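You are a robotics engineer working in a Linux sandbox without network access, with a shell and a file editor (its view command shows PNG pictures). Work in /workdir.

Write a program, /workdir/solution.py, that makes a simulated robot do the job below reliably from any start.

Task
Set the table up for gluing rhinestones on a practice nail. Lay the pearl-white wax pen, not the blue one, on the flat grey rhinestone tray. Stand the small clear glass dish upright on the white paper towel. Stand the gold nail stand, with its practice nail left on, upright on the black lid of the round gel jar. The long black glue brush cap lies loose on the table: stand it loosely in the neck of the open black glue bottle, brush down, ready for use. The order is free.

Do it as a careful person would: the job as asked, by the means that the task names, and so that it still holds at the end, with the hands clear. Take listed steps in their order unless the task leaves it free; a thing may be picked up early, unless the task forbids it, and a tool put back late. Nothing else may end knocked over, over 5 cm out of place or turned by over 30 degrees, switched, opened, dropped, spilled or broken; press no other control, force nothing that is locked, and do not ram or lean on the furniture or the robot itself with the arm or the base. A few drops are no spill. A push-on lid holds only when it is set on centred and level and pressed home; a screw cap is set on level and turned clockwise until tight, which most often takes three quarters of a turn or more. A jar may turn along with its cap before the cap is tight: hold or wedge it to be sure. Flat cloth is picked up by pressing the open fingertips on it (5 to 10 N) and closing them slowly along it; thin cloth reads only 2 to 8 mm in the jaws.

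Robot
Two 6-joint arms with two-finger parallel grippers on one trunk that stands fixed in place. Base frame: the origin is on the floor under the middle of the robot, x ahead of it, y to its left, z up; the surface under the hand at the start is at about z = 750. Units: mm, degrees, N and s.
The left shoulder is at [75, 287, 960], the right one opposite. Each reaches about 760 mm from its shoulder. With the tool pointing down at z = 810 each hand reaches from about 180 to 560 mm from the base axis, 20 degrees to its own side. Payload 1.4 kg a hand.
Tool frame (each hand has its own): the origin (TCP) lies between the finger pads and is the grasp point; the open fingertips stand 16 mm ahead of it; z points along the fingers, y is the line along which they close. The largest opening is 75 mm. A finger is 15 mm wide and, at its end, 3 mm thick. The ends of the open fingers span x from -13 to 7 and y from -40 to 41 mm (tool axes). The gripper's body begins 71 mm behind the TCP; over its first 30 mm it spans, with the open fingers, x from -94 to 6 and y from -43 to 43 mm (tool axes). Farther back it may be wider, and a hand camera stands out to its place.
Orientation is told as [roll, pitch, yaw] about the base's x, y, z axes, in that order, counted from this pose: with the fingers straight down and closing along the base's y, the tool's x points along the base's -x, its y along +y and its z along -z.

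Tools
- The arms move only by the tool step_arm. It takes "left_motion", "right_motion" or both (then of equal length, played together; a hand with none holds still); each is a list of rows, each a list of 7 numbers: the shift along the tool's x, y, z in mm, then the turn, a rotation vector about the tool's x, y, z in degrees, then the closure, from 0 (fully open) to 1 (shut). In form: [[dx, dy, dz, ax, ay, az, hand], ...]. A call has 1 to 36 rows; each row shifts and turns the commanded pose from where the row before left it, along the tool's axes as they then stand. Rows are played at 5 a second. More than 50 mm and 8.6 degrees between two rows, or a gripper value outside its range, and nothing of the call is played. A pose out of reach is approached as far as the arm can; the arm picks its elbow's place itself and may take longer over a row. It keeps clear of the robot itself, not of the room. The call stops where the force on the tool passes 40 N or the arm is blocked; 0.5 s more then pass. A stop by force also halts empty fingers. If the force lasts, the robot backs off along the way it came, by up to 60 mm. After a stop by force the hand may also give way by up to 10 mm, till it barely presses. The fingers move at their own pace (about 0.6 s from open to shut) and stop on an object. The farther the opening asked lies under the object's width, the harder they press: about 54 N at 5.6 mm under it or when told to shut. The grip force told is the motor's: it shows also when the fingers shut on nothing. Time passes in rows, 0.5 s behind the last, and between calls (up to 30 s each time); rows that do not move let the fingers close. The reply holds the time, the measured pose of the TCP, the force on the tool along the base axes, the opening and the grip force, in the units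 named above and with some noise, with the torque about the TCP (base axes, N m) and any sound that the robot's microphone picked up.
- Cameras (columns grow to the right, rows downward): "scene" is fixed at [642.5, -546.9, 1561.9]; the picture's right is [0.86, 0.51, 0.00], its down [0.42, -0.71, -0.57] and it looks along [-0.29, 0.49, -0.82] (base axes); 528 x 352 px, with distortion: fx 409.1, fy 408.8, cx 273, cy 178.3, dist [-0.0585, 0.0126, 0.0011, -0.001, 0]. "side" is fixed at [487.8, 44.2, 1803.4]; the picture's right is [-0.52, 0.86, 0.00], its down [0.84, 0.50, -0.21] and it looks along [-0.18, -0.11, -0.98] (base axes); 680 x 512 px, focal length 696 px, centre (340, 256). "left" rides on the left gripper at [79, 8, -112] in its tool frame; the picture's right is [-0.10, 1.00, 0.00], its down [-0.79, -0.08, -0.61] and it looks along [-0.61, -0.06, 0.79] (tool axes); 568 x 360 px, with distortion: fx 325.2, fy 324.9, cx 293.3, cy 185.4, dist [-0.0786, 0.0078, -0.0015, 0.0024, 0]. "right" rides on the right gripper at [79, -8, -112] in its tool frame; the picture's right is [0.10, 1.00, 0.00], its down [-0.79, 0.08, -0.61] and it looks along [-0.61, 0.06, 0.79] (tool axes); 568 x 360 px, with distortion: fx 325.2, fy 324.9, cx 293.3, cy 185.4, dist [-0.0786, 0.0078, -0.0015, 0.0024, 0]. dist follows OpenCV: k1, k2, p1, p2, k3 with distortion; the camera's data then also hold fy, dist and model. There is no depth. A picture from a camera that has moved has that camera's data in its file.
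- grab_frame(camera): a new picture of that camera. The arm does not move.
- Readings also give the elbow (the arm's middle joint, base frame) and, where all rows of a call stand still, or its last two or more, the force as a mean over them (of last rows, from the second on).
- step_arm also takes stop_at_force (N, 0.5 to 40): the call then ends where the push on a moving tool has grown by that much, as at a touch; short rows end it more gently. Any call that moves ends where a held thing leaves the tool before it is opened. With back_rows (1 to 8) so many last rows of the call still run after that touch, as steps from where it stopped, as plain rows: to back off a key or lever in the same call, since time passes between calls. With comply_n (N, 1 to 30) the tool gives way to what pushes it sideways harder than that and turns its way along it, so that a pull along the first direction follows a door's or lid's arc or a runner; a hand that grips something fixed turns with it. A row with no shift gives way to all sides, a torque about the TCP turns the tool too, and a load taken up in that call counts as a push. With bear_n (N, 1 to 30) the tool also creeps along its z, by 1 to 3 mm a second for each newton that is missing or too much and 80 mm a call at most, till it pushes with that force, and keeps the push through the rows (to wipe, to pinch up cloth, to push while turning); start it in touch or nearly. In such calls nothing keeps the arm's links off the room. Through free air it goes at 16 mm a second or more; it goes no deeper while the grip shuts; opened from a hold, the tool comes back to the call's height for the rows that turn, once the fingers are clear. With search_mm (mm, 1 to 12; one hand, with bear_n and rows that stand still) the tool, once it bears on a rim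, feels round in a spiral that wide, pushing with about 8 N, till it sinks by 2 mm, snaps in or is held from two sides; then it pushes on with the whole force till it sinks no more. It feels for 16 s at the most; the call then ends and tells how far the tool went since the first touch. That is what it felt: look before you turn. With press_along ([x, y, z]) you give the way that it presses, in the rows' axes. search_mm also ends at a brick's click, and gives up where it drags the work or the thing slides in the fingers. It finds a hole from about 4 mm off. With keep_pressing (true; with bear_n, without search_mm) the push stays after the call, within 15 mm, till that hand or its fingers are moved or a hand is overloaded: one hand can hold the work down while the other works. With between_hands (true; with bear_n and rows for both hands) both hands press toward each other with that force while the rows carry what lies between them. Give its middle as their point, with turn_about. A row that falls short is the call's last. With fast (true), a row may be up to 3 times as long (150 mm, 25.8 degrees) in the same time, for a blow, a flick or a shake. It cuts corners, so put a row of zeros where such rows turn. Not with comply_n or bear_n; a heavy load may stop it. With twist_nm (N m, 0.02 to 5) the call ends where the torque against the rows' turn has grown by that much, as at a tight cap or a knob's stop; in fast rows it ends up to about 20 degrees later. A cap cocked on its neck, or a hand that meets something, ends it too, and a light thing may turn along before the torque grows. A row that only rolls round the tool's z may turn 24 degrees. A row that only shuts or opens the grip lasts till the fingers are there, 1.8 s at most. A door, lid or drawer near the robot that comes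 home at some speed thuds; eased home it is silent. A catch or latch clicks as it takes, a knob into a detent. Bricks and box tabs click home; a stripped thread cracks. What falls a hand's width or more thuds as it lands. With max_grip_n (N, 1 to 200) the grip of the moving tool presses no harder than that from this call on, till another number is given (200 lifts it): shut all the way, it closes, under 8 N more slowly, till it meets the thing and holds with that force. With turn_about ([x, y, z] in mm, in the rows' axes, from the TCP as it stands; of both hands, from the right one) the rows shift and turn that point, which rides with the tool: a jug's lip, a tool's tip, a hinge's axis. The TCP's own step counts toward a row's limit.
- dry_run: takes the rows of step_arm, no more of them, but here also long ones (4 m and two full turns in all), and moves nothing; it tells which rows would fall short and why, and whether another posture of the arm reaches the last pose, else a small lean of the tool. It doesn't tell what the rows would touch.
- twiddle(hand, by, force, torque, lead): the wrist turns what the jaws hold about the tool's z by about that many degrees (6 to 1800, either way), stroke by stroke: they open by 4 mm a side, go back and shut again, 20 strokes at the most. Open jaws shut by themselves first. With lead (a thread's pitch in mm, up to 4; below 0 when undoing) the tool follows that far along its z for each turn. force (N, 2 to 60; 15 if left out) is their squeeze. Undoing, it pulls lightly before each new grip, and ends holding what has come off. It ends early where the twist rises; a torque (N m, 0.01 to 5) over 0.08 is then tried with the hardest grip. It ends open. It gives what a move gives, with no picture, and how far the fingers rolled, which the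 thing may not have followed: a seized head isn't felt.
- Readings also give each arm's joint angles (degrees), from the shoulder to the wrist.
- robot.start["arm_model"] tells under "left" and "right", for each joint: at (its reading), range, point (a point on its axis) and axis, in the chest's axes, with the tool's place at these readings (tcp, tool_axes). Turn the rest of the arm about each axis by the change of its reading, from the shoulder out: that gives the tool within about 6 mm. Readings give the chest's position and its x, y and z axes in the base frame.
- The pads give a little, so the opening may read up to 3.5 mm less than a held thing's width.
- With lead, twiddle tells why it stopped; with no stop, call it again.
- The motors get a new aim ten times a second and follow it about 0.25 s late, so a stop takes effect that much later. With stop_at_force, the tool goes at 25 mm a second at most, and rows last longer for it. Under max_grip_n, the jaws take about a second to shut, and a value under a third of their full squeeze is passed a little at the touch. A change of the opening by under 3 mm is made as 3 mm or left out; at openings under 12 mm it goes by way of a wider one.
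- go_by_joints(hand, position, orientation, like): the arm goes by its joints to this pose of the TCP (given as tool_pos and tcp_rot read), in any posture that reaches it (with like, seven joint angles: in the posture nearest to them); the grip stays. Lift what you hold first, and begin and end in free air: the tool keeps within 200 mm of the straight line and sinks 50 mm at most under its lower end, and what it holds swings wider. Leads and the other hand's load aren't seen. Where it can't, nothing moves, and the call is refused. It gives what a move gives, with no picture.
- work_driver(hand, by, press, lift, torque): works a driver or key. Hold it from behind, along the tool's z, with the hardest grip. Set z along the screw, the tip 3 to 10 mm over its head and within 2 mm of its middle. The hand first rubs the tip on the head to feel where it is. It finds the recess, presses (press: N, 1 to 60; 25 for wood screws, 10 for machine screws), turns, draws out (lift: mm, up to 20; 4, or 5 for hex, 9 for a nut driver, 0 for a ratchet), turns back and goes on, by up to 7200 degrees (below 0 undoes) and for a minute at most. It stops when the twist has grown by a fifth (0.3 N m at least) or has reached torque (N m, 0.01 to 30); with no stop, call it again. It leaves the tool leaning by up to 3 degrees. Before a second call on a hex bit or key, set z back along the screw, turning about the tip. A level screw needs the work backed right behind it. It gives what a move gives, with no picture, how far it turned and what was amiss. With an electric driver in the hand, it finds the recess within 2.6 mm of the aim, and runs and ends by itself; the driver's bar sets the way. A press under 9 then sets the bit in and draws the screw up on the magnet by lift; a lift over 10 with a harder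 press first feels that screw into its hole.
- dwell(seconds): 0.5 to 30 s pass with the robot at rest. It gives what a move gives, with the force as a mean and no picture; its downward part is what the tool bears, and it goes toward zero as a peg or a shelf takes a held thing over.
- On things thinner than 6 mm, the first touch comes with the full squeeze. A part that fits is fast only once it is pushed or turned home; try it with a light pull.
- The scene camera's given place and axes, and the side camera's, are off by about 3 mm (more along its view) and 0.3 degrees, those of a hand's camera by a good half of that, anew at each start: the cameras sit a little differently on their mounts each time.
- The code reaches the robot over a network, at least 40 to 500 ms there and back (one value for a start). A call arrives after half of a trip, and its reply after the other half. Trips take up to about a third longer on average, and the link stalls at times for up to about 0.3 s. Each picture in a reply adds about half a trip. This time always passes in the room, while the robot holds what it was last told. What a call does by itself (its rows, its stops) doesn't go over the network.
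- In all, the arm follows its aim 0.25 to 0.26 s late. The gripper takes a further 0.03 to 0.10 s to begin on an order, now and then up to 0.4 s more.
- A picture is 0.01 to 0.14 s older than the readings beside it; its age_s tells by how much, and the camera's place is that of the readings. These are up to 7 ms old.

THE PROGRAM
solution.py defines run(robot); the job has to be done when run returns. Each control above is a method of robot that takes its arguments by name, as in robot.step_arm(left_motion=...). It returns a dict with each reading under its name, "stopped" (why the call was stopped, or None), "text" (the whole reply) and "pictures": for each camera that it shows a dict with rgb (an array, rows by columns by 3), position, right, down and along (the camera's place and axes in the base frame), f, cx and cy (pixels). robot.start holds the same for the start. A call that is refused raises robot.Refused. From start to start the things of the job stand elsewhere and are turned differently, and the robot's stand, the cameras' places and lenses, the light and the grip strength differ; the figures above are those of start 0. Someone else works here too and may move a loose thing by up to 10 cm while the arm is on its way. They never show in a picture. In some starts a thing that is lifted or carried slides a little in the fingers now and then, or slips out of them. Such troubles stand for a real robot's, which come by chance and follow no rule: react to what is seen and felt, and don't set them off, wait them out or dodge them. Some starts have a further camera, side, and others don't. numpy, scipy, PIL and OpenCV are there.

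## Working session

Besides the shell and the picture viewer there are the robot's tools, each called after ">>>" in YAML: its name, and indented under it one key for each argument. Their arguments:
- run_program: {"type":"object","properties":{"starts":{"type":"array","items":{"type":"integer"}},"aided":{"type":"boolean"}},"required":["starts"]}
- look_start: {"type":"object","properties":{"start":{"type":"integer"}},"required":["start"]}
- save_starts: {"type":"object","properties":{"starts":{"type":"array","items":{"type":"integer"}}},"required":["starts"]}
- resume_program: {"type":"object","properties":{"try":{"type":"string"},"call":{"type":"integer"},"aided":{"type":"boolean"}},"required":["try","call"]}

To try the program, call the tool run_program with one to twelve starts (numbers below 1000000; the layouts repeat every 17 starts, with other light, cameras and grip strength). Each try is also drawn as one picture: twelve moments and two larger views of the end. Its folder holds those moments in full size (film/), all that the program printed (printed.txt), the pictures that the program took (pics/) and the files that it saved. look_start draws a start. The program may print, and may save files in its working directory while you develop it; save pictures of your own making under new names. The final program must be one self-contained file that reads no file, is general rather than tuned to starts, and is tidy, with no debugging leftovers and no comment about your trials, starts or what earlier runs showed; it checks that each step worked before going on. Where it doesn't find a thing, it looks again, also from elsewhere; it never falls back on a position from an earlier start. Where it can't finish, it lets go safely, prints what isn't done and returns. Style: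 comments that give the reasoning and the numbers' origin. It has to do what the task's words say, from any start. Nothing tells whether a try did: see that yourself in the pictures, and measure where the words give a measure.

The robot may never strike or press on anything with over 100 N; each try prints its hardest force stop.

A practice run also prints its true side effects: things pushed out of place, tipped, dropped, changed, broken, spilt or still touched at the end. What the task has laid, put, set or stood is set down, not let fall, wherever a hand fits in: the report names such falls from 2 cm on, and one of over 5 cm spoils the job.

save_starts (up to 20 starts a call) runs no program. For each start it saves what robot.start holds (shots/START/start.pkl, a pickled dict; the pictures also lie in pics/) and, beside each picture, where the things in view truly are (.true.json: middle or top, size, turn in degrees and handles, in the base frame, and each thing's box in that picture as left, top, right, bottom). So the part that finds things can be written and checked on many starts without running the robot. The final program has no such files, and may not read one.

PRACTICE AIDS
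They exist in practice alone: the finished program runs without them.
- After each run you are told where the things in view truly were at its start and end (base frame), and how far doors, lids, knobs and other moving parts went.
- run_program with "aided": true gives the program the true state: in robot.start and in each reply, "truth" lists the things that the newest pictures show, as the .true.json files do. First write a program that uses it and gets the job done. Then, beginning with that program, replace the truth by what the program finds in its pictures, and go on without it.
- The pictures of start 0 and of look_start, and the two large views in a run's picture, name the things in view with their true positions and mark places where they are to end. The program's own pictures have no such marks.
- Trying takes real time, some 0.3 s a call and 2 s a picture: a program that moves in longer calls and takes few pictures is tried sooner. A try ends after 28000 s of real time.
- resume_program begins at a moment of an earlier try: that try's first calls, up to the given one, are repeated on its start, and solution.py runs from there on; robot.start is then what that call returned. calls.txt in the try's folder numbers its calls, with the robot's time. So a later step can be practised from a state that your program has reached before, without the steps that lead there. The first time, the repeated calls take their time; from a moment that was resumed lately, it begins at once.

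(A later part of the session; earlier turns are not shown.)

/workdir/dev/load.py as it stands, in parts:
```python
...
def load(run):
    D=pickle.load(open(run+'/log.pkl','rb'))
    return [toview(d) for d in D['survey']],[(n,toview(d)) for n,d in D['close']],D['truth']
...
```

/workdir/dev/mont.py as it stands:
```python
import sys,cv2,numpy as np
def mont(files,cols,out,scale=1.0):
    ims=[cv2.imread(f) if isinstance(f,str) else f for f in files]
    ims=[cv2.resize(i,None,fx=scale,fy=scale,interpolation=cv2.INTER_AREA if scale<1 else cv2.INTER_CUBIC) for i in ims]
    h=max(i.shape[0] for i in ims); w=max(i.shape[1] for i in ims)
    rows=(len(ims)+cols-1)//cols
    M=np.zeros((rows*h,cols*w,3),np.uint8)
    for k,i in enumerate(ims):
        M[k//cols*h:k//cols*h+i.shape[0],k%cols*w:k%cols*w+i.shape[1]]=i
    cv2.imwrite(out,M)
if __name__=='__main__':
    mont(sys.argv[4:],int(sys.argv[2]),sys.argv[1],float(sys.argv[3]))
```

```bash
cd /workdir; cat src/d_job.py; cat dev/harness.py dev/e6.py dev/e4.py
```

```text
# ---------------------------------------------------------------------------------------------
# The job.
# ---------------------------------------------------------------------------------------------

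# Viewpoints for the left hand (x, y, z, heading, tilt, roll); the right hand's are their mirror
# images. They overlap widely and differ in every angle, which is what shows the arm's errors.
PARKED = (250, 330, 950, 10, 0, 0)
SURVEY = [PARKED, (235, 130, 940, 0, 0, 0), (340, 70, 920, -25, 3, 8), (440, 120, 915, -5, 14, 0),
          (420, 200, 900, -85, 5, -10), (370, 330, 930, -35, 0, 0), (450, 300, 920, 20, 10, -8),
          (370, 220, 920, 65, 0, 5), (330, 420, 920, 45, 5, 0)]

# For each thing that is carried: its width, the opening to come at it with, and the height of the
# fingertips over its underside. Only the dish is tall enough to be held without touching the table.
GRIPS = {"pen": (10, 30, 0, 0), "dish": (42, 66, 10, 0), "stand": (32, 52, 0, 0), "cap": (18, 36, 0, 18)}
SQUEEZE = 20.0      # N: ample for things of a few grams, and it makes the jaws close slowly
TIP = np.array([[-3, 0, 16.5], [6, 0, 16.5]])


def pinch(point, heading, tilt):
    """The tool pose with the middle of the finger pads over point and the fingertips level with it."""
    rot = attitude(heading, tilt)
    return pose(point - np.r_[(rot @ [1.5, 0, 14])[:2], (TIP @ rot[2]).min()], rot)


BRUSH = np.array([-47.5, 0, 0])
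COLLAR = np.array([-7.2, 0, 0])
NECK, SEAT = 56.2, 6.0


SLANTED = np.linalg.inv(pinch(np.array([6, 0, -8.5]), 0, -30))


def upright(hold, heading, tip):
    """The tool pose that holds the cap upright with the tip of its brush there."""
    rot = attitude(heading, 60)
    across = np.cross(rot @ hold[:3, 0], UP)
    rot = turn(unit(across) * np.degrees(np.arctan2(np.linalg.norm(across), rot[2] @ hold[:3, 0]))) @ rot
    return pose(tip - rot @ apply(hold, BRUSH), rot)


def crowding(clearance):
    """The cost of coming this near to something: none with ample room, and steep under 10 mm."""
    return 40 / (clearance + 0.5) - 40 / (Room.AMPLE + 0.5)


class Job:
    def __init__(self, robot):
        self.robot = robot
        self.arms = [Arm(robot, side) for side in ("left", "right")]
        self.arms[1].other, self.arms[0].other = self.arms
        self.table = TableMap({arm.side: arm.chain for arm in self.arms})
        self.things = {thing.name: thing for thing in make_things()}
        self.clutter = self.edge = None

    # ----- looking -----

    @staticmethod
    def viewpoint(arm, stance):
        x, y, z, heading, tilt, roll = np.multiply(stance, [1, arm.outward, 1, arm.outward, 1, arm.outward])
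        return pose([x, y, z], attitude(heading, tilt, roll))

    def survey(self):
        """Calibrate both arms against the table's grain and picture all of the work area."""
        for arm in self.arms:
            # A short first step keeps the two pictures alike however far the wrist is off.
            self.table.add(arm.view(self.robot.start["pictures"][arm.side]))
            arm.move(nudged(arm.here, np.array([-20, 45 * arm.outward, -35, 0, 0, 0])), rest=4)
            self.table.add(arm.view())
            arm.move(self.viewpoint(arm, PARKED), step=40)
        for arm in self.arms:
            for stance in SURVEY:
                arm.move(self.viewpoint(arm, stance), step=40, rest=4)
                self.table.add(arm.view())
            arm.move(self.viewpoint(arm, PARKED), step=40)
        self.table.finish()
        self.take_stock(self.table.views)

    def take_stock(self, views):
        for thing in self.things.values():
            thing.pose, quality = thing.search(views)[0]
            note(thing.name, thing.place, quality)
        self.edge = near_edge(views)
        self.clutter = clutter(views, self.things.values(), self.edge)

    def look(self, arm):
        """A new picture, located on the table; the arm's true pose follows from it."""
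        arm.play([], 2)
        view = arm.view()
        view.located = self.table.locate(view)
        if view.located:
            arm.drift = gap(view.tool, arm.chain.true(view.q))
        view.pose = arm.here @ arm.mount
        snap(view)
        return view

    def confirm(self, view, thing):
        """Refine a thing's pose in a close picture, and make sure that it is still there."""
        found, quality = thing.fit([view], thing.pose)
        note("confirm", thing.name, view.located, gap(found, thing.pose), quality)
        if quality < 0.15 or np.linalg.norm(found[:3, 3] - thing.place) > 8:
            raise Setback(f"the {thing.name} is no longer where it was")
        thing.pose = found

    # ----- moving -----

    def room(self, *left_out, extra=np.zeros((0, 3))):
        things = [thing for thing in self.things.values() if thing not in left_out]
        return Room(np.concatenate([self.clutter, extra] + [apply(thing.pose, thing.skin) for thing in things]))

    def go(self, arm, goal):
        """Go to goal over what lies between. A load stays as low as it can, so that a slip is harmless."""
        room, tips = self.room(arm.load, arm.other.load, extra=apply(arm.other.here, arm.other.hand)), arm.fingers(arm.width)
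        if arm.load:
            tips = np.r_[tips, apply(arm.hold, arm.load.skin)]
        margin, step = (10, 10) if arm.load else (22, 25)
        way = [arm.here] + arm.way(arm.here, goal, 15)
        # At either end the hand may be nearer than the margin to something that it stands beside.
        ends = [room.clearance(m, tips) - 1 for m in (way[0], way[-1])]
        heights = []
        for m in way:
            near = [np.linalg.norm(gap(m, end) * [1, 1, 0, 3, 3, 3]) for end in (way[0], way[-1])]
            needed = min(margin, *(max(end, 2) + 0.3 * distance for end, distance in zip(ends, near)))
            m = raised(m, max(0, TABLE + 12 - apply(m, tips)[:, 2].min()))
            while room.clearance(m, tips) < needed:
                m = raised(m, 6)
            heights.append(m[2, 3])
        heights = np.maximum.reduce([np.r_[heights[1:], 0], heights, np.r_[0, heights[:-1]]])
        heights = np.minimum(np.maximum.accumulate(heights), np.maximum.accumulate(heights[::-1])[::-1])
        way = [raised(m, height - m[2, 3]) for m, height in zip(way, heights)]
        arm.move(way[0], step=step, rest=1)
        arm.move(*way[1:], step=step, rest=1)
        arm.move(goal, step=step)

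    def park(self, arm):
        self.go(arm, self.viewpoint(arm, PARKED))
        arm.grip(Arm.WIDEST)

    # ----- picking up and setting down -----

    @staticmethod
    def ranked(arm, room, tips, options, ceiling, back=75):
        """Of (cost, tool pose, ...) options, those in reach, cheapest first, twist and crowding counted in."""
        queue = []
        for index, (cost, tool, *_) in enumerate(options):
            twist = abs(wrap(angles_of(tool[:3, :3])[0] - bearing(tool[:3, 3] - arm.chain.points[0])))
            if twist < 112:
                heapq.heappush(queue, (cost + (twist / 90) ** 2, False, index))
        while queue and queue[0][0] < ceiling:      # the slow checks are made only when an option is next
            cost, weighed, index = heapq.heappop(queue)
            tool = options[index][1]
            if not weighed:
                clearance = min(room.clearance(m, tips) for m in (tool, backed(tool, min(back, 30))))
                heapq.heappush(queue, (cost + crowding(clearance), True, index))
            # With the elbow nearly straight, the joints' friction makes fine motions erratic.
            elif arm.reaches(tool, elbow=55) and arm.reaches(raised(tool, 45)) and arm.reaches(backed(tool, back)):
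                yield cost, *options[index][1:]

    def plan(self, thing, goals, support):
        """The arm, the grasp and the best of the (cost, pose) goals for carrying a thing level."""
        _, opening, lift, along = GRIPS[thing.name]
        start = apply(thing.pose, [along, 0, lift - thing.rest])
        headings = bearing(thing.pose[:3, 0]) + np.arange(0, 360, 180 if thing.period else 15)
        rooms, plans = (self.room(thing), self.room(thing, support)), []
        for arm in self.arms:
            for tilt in (0, 8, 16, 24, 32):
                fingers = arm.fingers(opening)
                grasps = [(tilt / 12, pinch(start, heading, tilt)) for heading in headings]
                for cost, grasp in islice(self.ranked(arm, rooms[0], fingers, grasps, 15), 1):
                    places = [(cost + extra, goal @ np.linalg.inv(thing.pose) @ grasp, goal) for extra, goal in goals]
                    plans += [(total, arm, grasp, goal)
                              for total, _, goal in islice(self.ranked(arm, rooms[1], fingers, places, 50), 1)]
        if not plans:
            raise Setback(f"no hand can take the {thing.name} to its place")
        cost, *plan = min(plans, key=lambda plan: plan[0])
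        note("plan", thing.name, cost, plan[0].side, angles_of(plan[1][:3, :3]), angles_of(plan[2][:3, :3]))
        return plan

    def pick(self, arm, thing, grasp):
        """Come down on a thing, looking at it twice on the way, and grip it."""
        width, opening, lift, _ = GRIPS[thing.name]
        grasp = np.linalg.inv(thing.pose) @ grasp
        arm.grip(opening)
        self.go(arm, backed(thing.pose @ grasp, 75))
        self.confirm(self.look(arm), thing)
        arm.move(backed(thing.pose @ grasp, 28), step=10)
        self.confirm(self.look(arm), thing)
        arm.move(raised(thing.pose @ grasp, 9), step=6)
        height = arm.land(thing.pose @ grasp, depth=1 if lift else 6)
        note("landed", height, gap(arm.here, thing.pose @ grasp))
        if height > 4.5:
            raise Setback(f"the fingers came down on something beside the {thing.name}")
        arm.grip(opening)
        self.confirm(self.look(arm), thing)
        arm.grip(0, max_grip_n=SQUEEZE)
        arm.play([], 4)
        note("width", arm.width)
        if not width - 5 < arm.width < width + 3:
            raise Setback(f"the jaws read {arm.width:.0f} mm on the {thing.name}")
        arm.load, arm.hold = thing, np.linalg.inv(arm.here) @ thing.pose
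        arm.hold[1, 3] = 0      # the jaws have centred it

    def set_down(self, arm, goal):
        """Lower the load until it rests at goal, and let go of it."""
        thing = arm.load
        height = arm.land(goal @ np.linalg.inv(arm.hold), arm.hold[:3, 3])
        note("set down", height, gap(arm.here @ arm.hold, goal))
        arm.grip(arm.width + 4)
        thing.pose = pose(np.r_[(arm.here @ arm.hold)[:2, 3], goal[2, 3]], goal[:3, :3])
        arm.load = None
        arm.grip(GRIPS[thing.name][1])
        note("opened", gap(arm.here @ arm.hold, goal))
        self.look(arm)
        arm.move(backed(arm.here, 75), step=8)
        self.look(arm)

    def carry(self, thing, goals, support=None):
        """Take a thing to the best of some (cost, pose) goals, on a support or on the table."""
        arm, grasp, goal = self.plan(thing, goals, support)
        self.pick(arm, thing, grasp)
        self.go(arm, raised(goal @ np.linalg.inv(arm.hold), 18))
        view = self.look(arm)
        if support:
            before = support.place
            self.confirm(view.without(arm.here @ arm.hold, [thing.points], 4), support)
            goal = pose(goal[:3, 3] + support.place - before, goal[:3, :3])
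        self.set_down(arm, goal)
        return arm

    def transfer(self, name, onto, height):
        """Put a thing on the middle of its support; a long one is best laid along the support."""
        thing, support = self.things[name], self.things[onto]
        goals = [((wrap(yaw, 180) / 20) ** 2 if thing.period else 0,
                  support.pose @ pose((height + thing.rest) * UP, turn([0, 0, yaw]))) for yaw in range(0, 360, 15)]
        self.park(self.carry(thing, goals, support))

    # ----- the brush cap -----

    def seat(self, arm, hold):
        """The cost and the heading of the best way for the arm to stand the cap in the bottle."""
        cap, bottle = self.things["cap"], self.things["bottle"]
        seats = [(0, upright(hold, heading, bottle.place + SEAT * UP), heading) for heading in range(-120, 121, 15)]
        for cost, _, heading in self.ranked(arm, self.room(cap, bottle), arm.fingers(GRIPS["cap"][1]), seats, 12, 45):
            return cost, heading
        return np.inf, None

    def slanted(self, lyings):
        """The best few (cost, arm, pose) of the (cost, pose) ways for the cap to lie, for a slanted grasp."""
        cap, found = self.things["cap"], []
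        for arm in self.arms:
            tips = np.r_[arm.fingers(GRIPS["cap"][1]), apply(SLANTED, cap.skin)]
            base = self.seat(arm, SLANTED)[0]
            grasps = [(base + cost, m @ np.linalg.inv(SLANTED), m) for cost, m in lyings]
            found += [(cost, arm, m) for cost, _, m in islice(self.ranked(arm, self.room(cap), tips, grasps, 20), 6)]
        return sorted(found, key=lambda option: option[0])

    def lyings(self):
        """Ways for the cap to lie on free spots of the table; the less it is moved, the cheaper."""
        cap, room = self.things["cap"], self.room(self.things["cap"])
        spots = [spot for spot in box(np.arange(self.edge + 55, 520, 25), range(-250, 251, 25), [cap.place[2]])
                 if room.distance(spot[None]) > 25]

        def handy(spot, yaw):       # the wrist's limit, fitted to the kinematics: the farther out, the more across
            offsets = [(spot - arm.chain.points[0])[:2] for arm in self.arms]
            return any(np.linalg.norm(d) < min(270 + wrap(yaw - bearing(d)) ** 2 / 42, 470) for d in offsets)

        return [(np.linalg.norm(spot - cap.place) / 100 + abs(wrap(yaw - bearing(cap.pose[:3, 0]))) / 120,
                 cap.resting(*spot[:2], yaw)) for spot in spots for yaw in range(-140, 141, 10) if handy(spot, yaw)]

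    def lookout(self, arm, hands, heading):
        """A pose near that heading from which the arm's camera sees the bottle's neck past the other hand."""
        cap, bottle = self.things["cap"], self.things["bottle"]
        neck = bottle.place + NECK * UP
        sight, options = self.room(cap, bottle, extra=hands[-1]), []
        for turned in range(-45, 46, 15):
            for tilt in (20, 30, 40):
                for distance in (230, 250, 275, 300):
                    rot = attitude(heading + turned, tilt)
                    eye = neck - distance * rot @ unit(np.array([-0.48, 0, 0.88]))
                    if sight.distance(np.linspace(neck, eye, 40)) > 6:
                        options.append((distance / 60 + (turned / 25) ** 2, pose(eye - rot @ arm.mount[:3, 3], rot)))
        room = self.room(cap, extra=np.concatenate(hands))
        for cost, tool in self.ranked(arm, room, arm.fingers(Arm.WIDEST), options, 14, 0):
            note("lookout", heading, cost, angles_of(tool[:3, :3]), np.linalg.norm((tool @ arm.mount)[:3, 3] - neck), room.clearance(tool, arm.fingers(75)))
            return tool
        raise Setback("the other hand can't get a view of the bottle's neck")

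    def check_hold(self, arm):
        """Find where the cap now sits between the fingers, in the hand's own picture, and return that."""
        cap, bottle = self.things["cap"], self.things["bottle"]
        view = arm.view()
        view.pose, at = arm.here @ arm.mount, arm.here @ arm.hold
        side = arm.here[:3, 1]
        freedom = np.c_[[0.7 * side, 1.5 * np.cross(side, UP), 5 * UP], np.zeros((3, 3))]
        nudge, quality = cap.align([(view.without(bottle.pose, bottle.shape), at)], freedom)
        note("hold", nudge, quality)
        if quality < 0.15:
            raise Setback("the cap doesn't show between the fingers as it should")
        arm.hold = np.linalg.inv(arm.here) @ nudged(at, nudge)
        snap(view)
        return view

    def gauge(self, arm):
        """Measure the held cap against the bottle, from the front by one hand and from the side by the other."""
        cap, bottle = self.things["cap"], self.things["bottle"]
        views = [self.look(arm.other).without(arm.here, finger_pieces(arm.width) + [RAIL], 2), self.check_hold(arm)]
        at, sightings = arm.here @ arm.hold, []
        for view in views:
            # A camera's own error shifts the bottle and the cap alike, so the bottle tells what it is.
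            shift, quality = bottle.align([(view.without(at, cap.shape[:4], 2), bottle.pose)],
                                          np.c_[2.5 * view.pose[:3, :2].T, np.zeros((2, 3))])
            note("  bottle", shift[:3], quality)
            if quality < 0.1:
                raise Setback("the bottle doesn't show where it stood")
            sightings.append((view.without(nudged(bottle.pose, shift), bottle.shape, 2), nudged(at, shift)))
        side = arm.here[:3, 1]
        freedom = np.r_[2.5 * np.eye(6)[:3], [np.r_[0, 0, 0, 2 * side], np.r_[0, 0, 0, 0.5 * np.cross(side, UP)]]]
        nudge, quality = cap.align(sightings, freedom)
        if quality < 0.2:
            raise Setback("the cap doesn't show over the bottle")
        arm.drift[:3] += nudge[:3]
        arm.hold = np.linalg.inv(arm.here) @ nudged(at, nudge)
        note("gauge", nudge, quality, "tip", apply(arm.here @ arm.hold, BRUSH) - bottle.place, "axis", 57.3 * (arm.here @ arm.hold)[:2, 0])

    def insert(self, arm, heading):
        """Feed the brush through the neck, whose bore leaves it about 1 mm all round, and seat the cap."""
        bottle = self.things["bottle"]

        def over(height):
            return upright(arm.hold, heading, bottle.place + height * UP)

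        def centre(height, point, tolerance):
            for _ in range(4):
                self.gauge(arm)
                miss = arm.miss(over(height), apply(arm.hold, point))
                if np.linalg.norm(miss[:2]) < tolerance and abs(miss[2]) < 2:
                    return
                note("steer", arm.steer(over(height), 0.7 * tolerance, apply(arm.hold, point)))

        for _ in range(4):
            centre(NECK + 3, BRUSH, 0.5)
            if arm.land(over(NECK - 12), apply(arm.hold, BRUSH), 0) < 6:
                break
            arm.move(raised(arm.here, 10), step=4)
        else:
            raise Setback("the brush doesn't go into the neck")
        self.gauge(arm)
        arm.land(over(NECK - 36), apply(arm.hold, COLLAR), 0)
        centre(NECK - 37, COLLAR, 0.6)
        note("seated", arm.land(over(SEAT), apply(arm.hold, COLLAR)))
        self.gauge(arm)

    def stand_cap(self):
        cap, bottle = self.things["cap"], self.things["bottle"]
        if not self.slanted([(0, cap.pose)]):
            arm = self.carry(cap, [(cost, lying) for cost, _, lying in self.slanted(self.lyings())])
            self.confirm(self.look(arm), cap)
            self.park(arm)
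        options = self.slanted([(0, cap.pose)])
        if not options:
            raise Setback("the cap doesn't lie so that a hand can stand it up")
        arm = options[0][1]
        heading = self.seat(arm, SLANTED)[1]
        note("holder", arm.side, heading)
        hands = [apply(upright(SLANTED, heading, bottle.place + height * UP), arm.hand) for height in (SEAT, 35, NECK + 8)]
        lookout = self.lookout(arm.other, hands, heading + 110 * arm.outward)
        self.pick(arm, cap, cap.pose @ np.linalg.inv(SLANTED))
        self.go(arm, upright(arm.hold, heading, bottle.place + (NECK + 16) * UP - 45 * level(heading)))
        self.check_hold(arm)
        self.go(arm.other, lookout)
        self.confirm(self.look(arm.other), bottle)
        arm.move(upright(arm.hold, heading, bottle.place + (NECK + 14) * UP), step=8)
        arm.move(upright(arm.hold, heading, bottle.place + (NECK + 7) * UP), step=4)
        self.insert(arm, heading)
        arm.grip(arm.width + 4)
        cap.pose, arm.load = arm.here @ arm.hold, None
        self.look(arm.other)
        arm.grip(50)
        arm.move(backed(arm.here, 45), step=6)
        self.look(arm.other)
        self.look(arm)
        self.park(arm)
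        self.park(arm.other)


# ===== development harness =====
import pickle, time, traceback
np.set_printoptions(precision=1, suppress=True, linewidth=190, sign=' ', floatmode='fixed')
LOG = []; SNAPS = []; NOTES = []
def note(*a):
    NOTES.append(f"[{len(LOG)}|{len(SNAPS)}] " + ' '.join(f"{x:.2f}" if isinstance(x, float) else str(x) for x in a))
def snap(view, **more):
    job = KEEP.get('job')
    SNAPS.append(dict({k: (v.copy() if k == 'clear' else v) for k, v in vars(view).items() if k != 'cache'}, call=len(LOG), truth=dict(KEEP['robot'].truth),
                      poses={n: t.pose for n, t in job.things.items()}, arms={a.side: (a.here, a.width, a.load and a.load.name, None if a.hold is None else a.hold.copy()) for a in job.arms}, **more))
KEEP = {}
class Proxy:
    def __init__(s, robot): s._r = robot; s.start = robot.start; s.Refused = robot.Refused; s.truth = {}; s.note(robot.start)
    def note(s, r):
        for t in r.get('truth') or []: s.truth[t['name']] = t
    def __getattr__(s, name):
        def call(**kw):
            r = getattr(s._r, name)(**kw); LOG.append((name, kw, {k: v for k, v in r.items() if k != 'pictures'})); s.note(r)
            if r.get('stopped'): note('STOPPED', r['stopped'])
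            return r
        return call
_Job = Job
class Job(_Job):
    def __init__(s, robot): KEEP['job'] = s; _Job.__init__(s, robot)
_run = globals().get('run')
def run(robot):
    robot = KEEP['robot'] = Proxy(robot); t = time.time(); keep = {}
    try: experiment(robot, keep)
    except Exception: traceback.print_exc(file=__import__('sys').stdout)
    finally:
        print('real', round(time.time() - t), 'cpu', round(time.process_time()), 'calls', len(LOG))
        open('notes.txt', 'w').write('\n'.join(NOTES) + '\n')
        job = KEEP['job']
        survey = [{k: v for k, v in vars(w).items() if k != 'cache'} for w in job.table.views]
        pickle.dump(dict(start=robot.start, log=LOG, truth=robot.truth, snaps=SNAPS, survey=survey, clutter=job.clutter,
                         errors={a.side: a.chain.error for a in job.arms}, **keep), open('log.pkl', 'wb'))
def experiment(robot, keep):
    job = Job(robot); job.survey(); job.stand_cap()
def experiment(robot, keep):
    job = Job(robot); job.survey()
    for a in (("pen", "tray", 8), ("dish", "towel", 1.5), ("stand", "jar", 45)):
        job.transfer(*a)
    for arm in job.arms:
        for st in SURVEY[2:6]:
            arm.move(job.viewpoint(arm, st), step=40); job.look(arm)
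        arm.move(job.viewpoint(arm, PARKED), step=40)
```

```bash
cd /workdir; ls runs/012_start20 runs/012_start20/film; cat runs/012_start20/notes.txt | cut -c1-150 | head -120
```

```text
runs/012_start20:
calls.txt
film
film.png
log.pkl
notes.txt
pics
printed.txt
solution.py

runs/012_start20/film:
00_0s.png
01_17s.png
02_40s.png
03_69s.png
04_87s.png
05_133s.png
06_159s.png
07_188s.png
08_228s.png
09_293s.png
10_345s.png
11_401s.png
[44|0] pen [ 430.7   27.9  755.0] 0.71
[44|0] tray [ 381.0  143.1  750.0] 0.75
[44|0] dish [ 341.4  374.3  750.0] 0.56
[44|0] towel [ 518.1  155.4  750.0] 0.71
[44|0] stand [ 446.3 -323.7  750.0] 0.73
[44|0] jar [ 493.3 -188.7  750.0] 0.62
[44|0] cap [417.3 -24.0 758.5] 0.55
[44|0] bottle [471.0 -80.3 750.0] 0.78
[44|0] plan cap 5.37 right [-1.5  8.0 -0.0] [-140.0   -0.0 -180.0]
[51|1] confirm cap True [-0.1 -0.0  0.0  0.0  0.0  0.2] 0.75
[54|2] confirm cap True [-0.0 -0.0  0.0  0.0  0.0  0.0] 0.77
[56|2]    land 7.66 [-1.5 -0.8 -7.7 -0.4  0.5  0.0]
[57|2]    land 3.12 [ 0.6  0.2 -3.1 -0.1  0.3 -0.1]
[58|2]    land -0.86 [ 1.5  1.4  0.9  0.1 -0.1 -0.1]
[59|2]    land -0.90 [ 1.2  0.9  0.9  0.2 -0.3 -0.1]
[60|2]    land -0.90 [ 1.1  0.9  0.9  0.2 -0.3 -0.1]
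[61|2]    land -1.03 [ 1.6  0.3  1.0  0.3 -0.4 -0.2]
[61|2] landed -1.03 [-1.6 -0.3 -1.0 -0.3  0.4  0.2]
[65|3] confirm cap True [ 0.3  0.4  0.0  0.0  0.0  0.2] 0.75
[68|3] width 17.30
[74|4]    land 15.57 [  0.9   1.1 -15.6  -0.1   0.0   0.0]
[75|4]    land 14.82 [ -0.5  -0.5 -14.8  -0.4   0.3  -0.1]
[76|4]    land 12.39 [ -1.4  -1.3 -12.4  -0.6   0.5  -0.1]
[77|4]    land 9.48 [-0.3 -0.7 -9.5 -0.6  0.5 -0.2]
[78|4]    land 5.63 [ 0.1  0.0 -5.6 -0.3  0.4 -0.1]
[79|4]    land 3.25 [ 0.2  0.2 -3.3 -0.1  0.2 -0.1]
[80|4]    land 0.75 [ 0.3  0.2 -0.8 -0.1  0.2 -0.1]
[81|4]    land -0.36 [-0.1 -0.0  0.4 -0.2  0.1 -0.1]
[82|4]    land -0.36 [-0.2 -0.0  0.4 -0.2  0.1 -0.1]
[83|4]    land -0.46 [ 0.0 -0.2  0.5 -0.2  0.1 -0.1]
[83|4] set down -0.46 [-0.0  0.2 -0.5  0.2 -0.1  0.1]
[87|4] opened [ 0.8 -1.2  0.1 -0.2 -0.5  0.1]
[94|7] confirm cap True [-0.5 -0.5  0.0  0.0  0.0 -0.7] 0.61
[99|7] holder left -30
[99|7] lookout 80 4.84 [ 80.0  40.0   0.0] 250.00 26.16
[106|8] confirm cap True [-0.0 -0.1  0.0  0.0  0.0 -0.3] 0.62
[109|9] confirm cap True [ 0.2  0.1  0.0  0.0  0.0 -0.0] 0.65
[111|9]    land 8.89 [-0.4  0.5 -8.9  0.1  0.1  0.0]
[112|9]    land 7.30 [ 0.3 -0.4 -7.3  0.1  0.1  0.0]
[113|9]    land 3.00 [ 1.4 -1.0 -3.0 -0.2 -0.4  0.1]
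[114|9]    land 2.37 [ 0.5 -0.2 -2.4 -0.2 -0.4  0.0]
[115|9]    land 2.16 [ 0.3 -0.1 -2.2 -0.1 -0.4 -0.0]
[116|9]    land 1.96 [ 0.1  0.2 -2.0 -0.1 -0.3  0.1]
[116|9] landed 1.96 [-0.1 -0.2  2.0  0.1  0.3 -0.1]
[120|10] confirm cap True [ 0.3  0.4  0.0  0.0  0.0  0.2] 0.36
[123|10] width 17.80
[130|10] hold [ 0.9  1.3  0.3  0.0  0.0  0.0] 0.58
[136|12] confirm bottle True [ 0.2 -0.8  0.0  0.0  0.0  0.0] 0.78
[141|13] hold [ 0.1  0.0 -0.0  0.0  0.0  0.0] 0.42
[141|14]   bottle [-0.0  0.2  0.7] 0.57
[141|14]   bottle [ 1.5  2.1 -0.9] 0.37
[141|14] gauge [-0.7 -2.4  0.9  0.0 -0.4 -0.0] 0.44 tip [ 0.5 -2.7 65.4] axis [-0.6  0.1]
[144|14] steer True
[147|15] hold [ 0.1  0.0  0.0  0.0  0.0  0.0] 0.45
[147|16]   bottle [-0.1  0.2  0.8] 0.54
[147|16]   bottle [ 0.1  0.1  0.2] 0.39
[147|16] gauge [ 0.1 -0.3 -0.3 -0.2  0.1  0.0] 0.47 tip [ 0.2 -0.2 58.4] axis [-0.0  0.3]
[148|16]    land 10.70 [  0.2  -0.3 -10.7   0.1  -0.2   0.2]
[149|16]    land 7.56 [ 1.0  0.5 -7.6  0.0 -0.2  0.2]
[150|16]    land 5.66 [-0.3 -0.2 -5.7  0.1 -0.1  0.1]
[151|16]    land 2.74 [ 1.1 -0.5 -2.7 -0.0 -0.3  0.2]
[152|16]    land -0.77 [ 1.0 -0.7  0.8 -0.3 -0.3  0.2]
[155|17] hold [ 0.2 -0.2  0.0  0.0  0.0  0.0] 0.51
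[155|18]   bottle [-0.1  0.2  0.9] 0.56
[155|18]   bottle [-0.5 -0.8  0.1] 0.37
[155|18] gauge [ 0.3  0.8 -0.2 -0.1  0.1  0.0] 0.61 tip [-0.8  1.3 43.1] axis [ 0.4 -0.2]
[156|18]    land 20.28 [  0.8  -0.1 -20.3  -0.1  -0.3   0.2]
[157|18]    land 17.80 [  0.3  -0.9 -17.8  -0.3  -0.3   0.1]
[158|18]    land 14.00 [  1.0  -1.4 -14.0  -0.5  -0.5  -0.0]
[159|18]    land 12.64 [ -0.2  -0.4 -12.6  -0.2  -0.2   0.1]
[160|18]    land 9.73 [ 0.0 -0.3 -9.7 -0.3 -0.3 -0.0]
[161|18]    land 6.41 [ 0.3 -0.5 -6.4 -0.4 -0.4  0.1]
[162|18]    land 3.98 [ 0.3  0.0 -4.0 -0.3 -0.3  0.1]
[163|18]    land 2.06 [ 0.6 -0.1 -2.1 -0.3 -0.3  0.1]
[164|18]    land -0.66 [ 0.1 -0.5  0.7 -0.3 -0.2 -0.0]
[167|19] hold [-0.1 -0.0  0.3  0.0  0.0  0.0] 0.61
[167|20]   bottle [-0.1  0.2  0.9] 0.55
[167|20]   bottle [-0.9 -1.4 -0.0] 0.39
[167|20] gauge [ 1.1  1.2  0.0 -0.1 -0.1 -0.0] 0.89 tip [  0.8   1.4  20.1] axis [ 0.0 -0.1]
[176|20] steer True
[179|21] hold [ 0.0  0.0  0.2  0.0  0.0  0.0] 0.63
[179|22]   bottle [-0.1  0.2  0.9] 0.56
[179|22]   bottle [-0.1 -0.1  0.2] 0.41
[179|22] gauge [-0.2  0.3 -0.2  0.1  0.2  0.0] 0.59 tip [-0.1  0.6 18.9] axis [ 0.1 -0.2]
[180|22]    land 13.72 [ -0.4   0.8 -13.7   0.2   0.1  -0.1]
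[181|22]    land 10.93 [  0.1   0.1 -10.9  -0.0  -0.1  -0.1]
[182|22]    land 9.72 [-0.3  0.1 -9.7  0.0  0.0 -0.2]
[183|22]    land 9.69 [-1.2  0.6 -9.7  0.3  0.2 -0.2]
[184|22]    land 9.84 [-1.1  1.9 -9.8  0.4  0.5  0.0]
[184|22] seated 9.84
[187|23] hold [-0.4  0.3 -0.0  0.0  0.0  0.0] 0.62
[187|24]   bottle [-0.0  0.2  0.9] 0.56
[187|24]   bottle [-0.1 -0.4 -0.9] 0.41
[187|24] gauge [ 0.7  0.0  1.1  0.0  0.0  0.0] 0.62 tip [ 1.8 -1.9 17.0] axis [-0.5  0.4]
```

```bash
cd /workdir; cat dev/v8.py dev/load.py dev/off.py; cat runs/012_start19/printed.txt | tail -30; tail -5 runs/012_start19/notes.txt
```

```text
exec(open('/workdir/dev/load.py').read())
TH={t.name:t for t in make_things()}
ims=[]
for run in sys.argv[1].split(','):
    D=pickle.load(open(f'runs/{run}/log.pkl','rb'))
    for i in map(int,sys.argv[2:]):
        d=D['snaps'][i]; v=toview(d); neck=d['poses']['bottle'][:3,3]+[0,0,80]
        sc=v.lens[0,0]/np.linalg.norm(neck-v.eye); zoom=4.2/sc; lo=v.project(neck)-np.array([125,250])/zoom
        im=cv2.warpAffine(v.rgb,np.array([[zoom,0,-lo[0]*zoom],[0,zoom,-lo[1]*zoom]]),(250,560),flags=cv2.INTER_CUBIC)[...,::-1].copy()
        im=(255*(im/255.)**0.75).astype('u1')
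        cv2.putText(im,f"{run[-3:]} {i} {v.located}",(4,14),0,0.5,(0,255,255)); ims.append(im)
mont(ims,6,'v/a.png')
import sys,pickle,glob,time,os
os.chdir('/workdir')
for f in sorted(glob.glob('src/[a-c]_*.py')): exec(compile(open(f).read(),f,'exec'))
sys.path.insert(0,'dev')
from mont import mont
np.set_printoptions(precision=2,suppress=True,linewidth=190,sign=' ',floatmode='fixed')
def toview(d):
    v=View.__new__(View); v.__dict__.update(d); v.cache={}; return v
def load(run):
    D=pickle.load(open(run+'/log.pkl','rb'))
    return [toview(d) for d in D['survey']],[(n,toview(d)) for n,d in D['close']],D['truth']
RUNS=sorted(glob.glob('runs/00[78]_start*'),key=lambda r:int(r.split('start')[1]))
def bgr(x): return np.ascontiguousarray(np.clip(x,0,255).astype('u1')[...,::-1])
NAMES=dict(pen='pearl wax pen',tray='rhinestone tray',dish='dappen dish',towel='paper towel',stand='gold nail stand',jar='gel jar lid',cap='glue brush cap',bottle='nail glue bottle')
def overlay(v,t,at,size=130,zoom=2.5):
    c=v.project(at[:3,3]+[0,0,t.points[:,2].mean()]); lo=c-size/2
    im=cv2.warpAffine(v.rgb,np.array([[zoom,0,-lo[0]*zoom],[0,zoom,-lo[1]*zoom]]),(int(size*zoom),)*2,flags=cv2.INTER_CUBIC)[...,::-1].copy()
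    for col in t.colours:
        m=stencil(t.pieces,lambda p:(v.project(apply(at,p))-lo)*zoom,im.shape[:2],col)
        cv2.drawContours(im,cv2.findContours(m,cv2.RETR_LIST,cv2.CHAIN_APPROX_NONE)[0],-1,(0,255,0),1)
    return im
# offline job from a stored survey
exec(open('/workdir/dev/load.py').read())
for f in sorted(glob.glob('src/d_*.py')): exec(compile(open(f).read(),f,'exec'))
POS=pickle.load(open('dev/poses.pkl','rb'))
def note(*a): print('   ',*[f"{x:.2f}" if isinstance(x,float) else x for x in a])
def snap(*a,**k): pass
class Fake:
    def __init__(s,start): s.start=start
def offline(run):
    D=pickle.load(open(run+'/log.pkl','rb')); job=Job(Fake(D['start']))
    for a in job.arms: a.chain.error=D['errors'][a.side]
    for n,t in job.things.items(): t.pose=POS[run][n][0]
    f=run+'/clutter.npy'
    V=[toview(d) for d in D['survey']]; job.edge=near_edge(V)
    if not os.path.exists(f): np.save(f,clutter(V,job.things.values(),job.edge))
    job.clutter=np.load(f)
    return job
Traceback (most recent call last):
  File "solution.py", line 1321, in run
    try: experiment(robot, keep)
         ~~~~~~~~~~^^^^^^^^^^^^^
  File "solution.py", line 1331, in experiment
    job = Job(robot); job.survey(); job.stand_cap()
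                                    ~~~~~~~~~~~~~^^
  File "solution.py", line 1280, in stand_cap
    arm.move(upright(arm.hold, heading, bottle.place + (NECK + 14) * UP), step=8)
    ~~~~~~~~^^^^^^^^^^^^^^^^^^^^^^^^^^^^^^^^^^^^^^^^^^^^^^^^^^^^^^^^^^^^^^^^^^^^^
  File "solution.py", line 812, in move
    self.play(aims, rest)
    ~~~~~~~~~^^^^^^^^^^^^
  File "solution.py", line 796, in play
    raise Setback(f"the {self.side} arm was stopped: {reply['stopped'] or 'out of reach'}")
<run_path>.Setback: the right arm was stopped: out of reach
real 422 cpu 84 calls 138
[117|9] landed 3.85 [ 0.2  0.5  3.9  0.2  0.0  0.1]
[121|10] confirm cap True [ 0.0 -0.0  0.0  0.0  0.0  0.1] 0.74
[124|10] width 17.60
[131|10] hold [ 3.0 -0.4 -0.5  0.0  0.0  0.0] 0.76
[137|12] confirm bottle True [ 0.0  0.2  0.0  0.0  0.0  0.0] 0.81
```

```bash
cd /workdir; python dev/v8.py 012_start20,012_start21,012_start32 -4 -3 -2 -1 >/dev/null 2>&1; python - <<'E'
import pickle
D=pickle.load(open('/workdir/runs/012_start19/log.pkl','rb'))
print(D['log'][-1][2]['text'])
import numpy as np
np.set_printoptions(precision=1,suppress=True,linewidth=150)
print(np.array(D['log'][-1][1]['right_motion']))
for r in '20','21','32':
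    D=pickle.load(open(f'/workdir/runs/012_start{r}/log.pkl','rb'))
    print(r,len(D['snaps']))
    for n in 'glue brush cap','nail glue bottle': print(D['truth'][n])
E
grep -v "land\|hold \|  bottle" runs/012_start21/notes.txt | tail -18 | cut -c1-150; tail -9 runs/012_start21/notes.txt;  grep -v "land\|hold \|  bottle" runs/012_start32/notes.txt | tail -18 | cut -c1-150; tail -12 runs/012_start32/notes.txt
```

```text
clock: 304.8
left_tool_pos: [359.1, 29.2, 863.6]
left_tcp_rot: [-2.1, -40.9, -92.2]
left_ft_force: [-4.1, 2.4, -0.4]
left_ft_torque: [0.06, -0.04, 0.0]
left_width: 75.1
left_grasp_force: 0.0
left_joint angles: [32.4, 21.2, 0.0, 110.8, 26.5, 54.2, -53.5]
left_elbow: [157.3, 238.0, 1205.9]
right_tool_pos: [305.5, -80.2, 891.6]
right_tcp_rot: [2.1, -61.3, 13.8]
right_ft_force: [-4.6, -3.6, 3.3]
right_ft_torque: [-0.12, 0.56, -0.01]
right_width: 17.5
right_grasp_force: 16.3
right_joint angles: [55.6, -10.1, 0.0, 155.4, -20.0, 123.9, 22.7]
right_elbow: [44.9, -322.1, 1220.0]
right hand out of reach, approached as far as the arm can: row 1 (row 1: the arm would meet the robot's body; short by 5.0 mm and 0.0 degrees)
right joints allow a turn about the tool's z of: [90.0, -150.0]
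chest position: [0.2, 0.1, 960.0]
chest axes: [[1.0, 0.0, 0.0], [0.0, 1.0, 0.0], [0.0, 0.0, 1.0]]
[[-1.3  1.4  9.7  0.3  0.5 -0.3  1. ]
 [-3.2  0.   6.3  0.  -0.  -0.   1. ]
 [-3.2  0.   6.3  0.  -0.  -0.   1. ]
 [-3.2  0.   6.3  0.  -0.  -0.   1. ]
 [-3.2  0.   6.3  0.  -0.  -0.   1. ]
 [-3.2  0.   6.3  0.  -0.  -0.   1. ]
 [ 0.  -0.  -0.  -0.   0.  -0.   1. ]
 [ 0.  -0.  -0.  -0.   0.  -0.   1. ]]
20 27
{'name': 'glue brush cap', 'centre': [475.0, -79.0, 814.0], 'size': [18.0, 18.0, 95.0], 'yaw': 66.0, 'tilt': 12, 'foot_top_z': [765.0, 863.0]}
{'name': 'nail glue bottle', 'centre': [472.0, -76.0, 778.0], 'size': [27.0, 27.0, 57.0], 'yaw': -97.0, 'tilt': 0, 'foot_top_z': [750.0, 807.0]}
21 33
{'name': 'glue brush cap', 'centre': [475.0, -140.0, 814.0], 'size': [18.0, 18.0, 95.0], 'yaw': 116.0, 'tilt': 12, 'foot_top_z': [765.0, 863.0]}
{'name': 'nail glue bottle', 'centre': [471.0, -141.0, 778.0], 'size': [27.0, 27.0, 57.0], 'yaw': 149.0, 'tilt': 0, 'foot_top_z': [750.0, 807.0]}
32 35
{'name': 'glue brush cap', 'centre': [550.0, -27.0, 810.0], 'size': [18.0, 18.0, 95.0], 'yaw': 116.0, 'tilt': 0, 'foot_top_z': [763.0, 858.0]}
{'name': 'nail glue bottle', 'centre': [550.0, -27.0, 778.0], 'size': [27.0, 27.0, 57.0], 'yaw': -73.0, 'tilt': 0, 'foot_top_z': [750.0, 807.0]}
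[127|10] width 17.50
[139|12] confirm bottle True [ 0.2  0.3  0.0  0.0  0.0  0.0] 0.77
[144|14] gauge [ 0.6  1.1  4.9  0.6 -0.3 -0.0] 0.42 tip [-0.8  1.4 65.9] axis [ 0.3 -0.3]
[158|14] steer False
[161|16] gauge [ 0.2  0.4 -1.1 -0.1  0.4 -0.0] 0.51 tip [-1.1 -1.0 57.1] axis [ 1.0  0.5]
[170|16] steer True
[173|18] gauge [-0.3 -0.1 -1.1 -0.0 -0.1  0.0] 0.53 tip [ 0.1 -0.1 58.5] axis [ 0.1  0.0]
[182|20] gauge [ 0.5 -0.4  0.6  0.3 -0.3  0.0] 0.62 tip [-1.2 -1.2 44.3] axis [ 0.4 -0.1]
[194|22] gauge [-0.2 -0.9  0.2 -0.2  0.6 -0.0] 0.74 tip [-2.9 -1.9 19.9] axis [ 1.3  0.5]
[205|22] steer True
[208|24] gauge [-0.0  0.8  0.9 -0.1  0.4 -0.0] 0.55 tip [-0.9  0.5 20.6] axis [ 0.8  0.2]
[222|24] steer False
[225|26] gauge [-0.1  0.1 -0.5 -0.2  0.4 -0.0] 0.53 tip [-1.3 -0.7 18.4] axis [ 0.9  0.6]
[239|26] steer False
[242|28] gauge [-0.1 -0.6 -0.1  0.0 -0.0  0.0] 0.61 tip [-1.8 -0.5 18.3] axis [ 0.5  0.2]
[247|28] steer True
[252|28] seated 10.55
[255|30] gauge [-0.1 -1.1  0.6  0.2 -0.4  0.0] 0.79 tip [  2.4   0.4  17.2] axis [-1.3 -0.5]
[249|28]    land 10.82 [  0.5   0.4 -10.8   0.1  -0.0   0.0]
[250|28]    land 10.66 [ -0.9  -0.0 -10.7  -0.0   0.4   0.1]
[251|28]    land 10.89 [ -2.2  -0.6 -10.9  -0.3   0.8   0.1]
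[252|28]    land 10.55 [ -1.8  -1.1 -10.5  -0.3   1.0  -0.0]
[252|28] seated 10.55
[255|29] hold [-0.1  0.0  0.0  0.0  0.0  0.0] 0.62
[255|30]   bottle [ 0.8 -0.2  0.2] 0.40
[255|30]   bottle [-0.2  0.9 -0.8] 0.43
[255|30] gauge [-0.1 -1.1  0.6  0.2 -0.4  0.0] 0.79 tip [  2.4   0.4  17.2] axis [-1.3 -0.5]
[152|14] steer True
[155|16] gauge [ 0.1  0.7 -0.7 -0.2  0.2  0.0] 0.68 tip [-0.6  0.3 58.3] axis [ 0.4  0.1]
[157|16] steer True
[160|18] gauge [ 0.0  0.5 -0.1  0.1  0.0  0.0] 0.67 tip [-0.3  0.5 58.1] axis [ 0.1 -0.2]
[169|18] steer True
[172|20] gauge [-0.0 -1.1 -0.5 -0.0  0.2  0.0] 0.57 tip [-0.4 -1.0 58.6] axis [ 0.3  0.1]
[180|20] steer True
[190|22] gauge [ 0.6 -0.4  0.7 -0.0 -0.2 -0.0] 0.58 tip [-0.5 -1.3 42.9] axis [ 0.1  0.2]
[202|24] gauge [ 0.4 -1.1  0.1  0.2 -0.3 -0.0] 0.53 tip [-1.7 -1.8 17.9] axis [ 0.4  0.1]
[216|24] steer False
[219|26] gauge [-0.7  0.1 -0.1 -0.4  0.8  0.0] 0.74 tip [-1.1  0.1 19.4] axis [ 0.8  0.4]
[221|26] steer True
[224|28] gauge [ 0.6  1.1  0.3  0.2 -0.3 -0.0] 0.89 tip [  0.2   0.8  19.7] axis [-0.2 -0.2]
[238|28] steer False
[241|30] gauge [-1.0  0.2  0.1 -0.2  0.4  0.0] 0.82 tip [-1.0 -0.4 19.0] axis [ 0.4  0.4]
[242|30] steer True
[248|30] seated 5.68
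[251|32] gauge [-2.5 -1.0 -0.8  0.1 -0.2 -0.0] 0.47 tip [-0.0  0.0 11.3] axis [-0.9 -0.5]
[242|30] steer True
[243|30]    land 14.00 [ -0.5  -0.4 -14.0  -0.1  -0.1  -0.0]
[244|30]    land 8.93 [ 0.8 -0.2 -8.9  0.1 -0.2 -0.0]
[245|30]    land 6.50 [ 0.8  0.6 -6.5  0.2 -0.4  0.1]
[246|30]    land 6.01 [ 0.5  0.3 -6.0  0.1 -0.2  0.1]
[247|30]    land 5.85 [-0.8 -1.0 -5.8 -0.1  0.3 -0.0]
[248|30]    land 5.68 [-1.4 -0.6 -5.7 -0.3  0.6  0.1]
[248|30] seated 5.68
[251|31] hold [ 0.4  0.0  0.4  0.0  0.0  0.0] 0.60
[251|32]   bottle [ 2.9  0.2  0.3] 0.47
[251|32]   bottle [-0.1  0.4 -0.1] 0.42
[251|32] gauge [-2.5 -1.0 -0.8  0.1 -0.2 -0.0] 0.47 tip [-0.0  0.0 11.3] axis [-0.9 -0.5]
```

View /workdir/v/a.png

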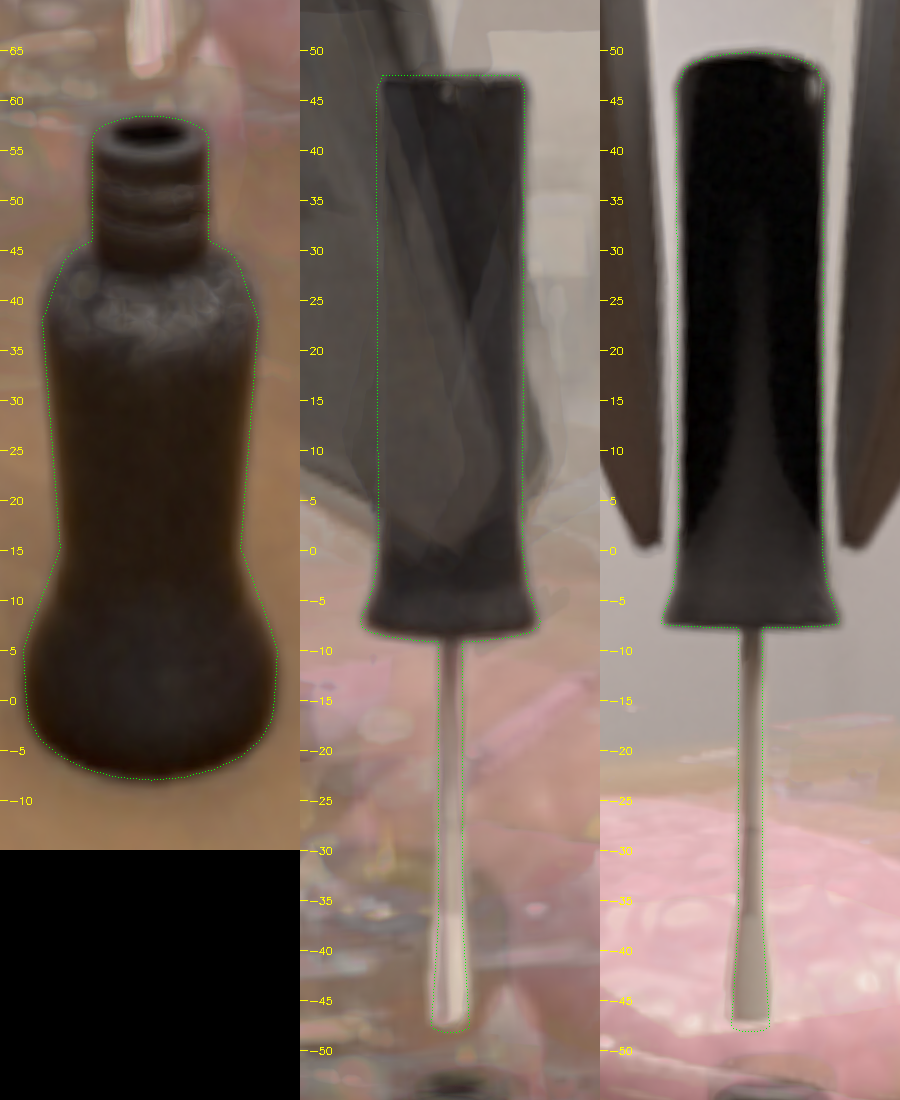

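```bash
cd /workdir; sed -i 's/{v.located}/{getattr(v,"located",None)}/' dev/v8.py; python dev/v8.py 012_start20,012_start21,012_start32 -7 -5 -4 -3 -2 -1
```

```text
(no output)
```

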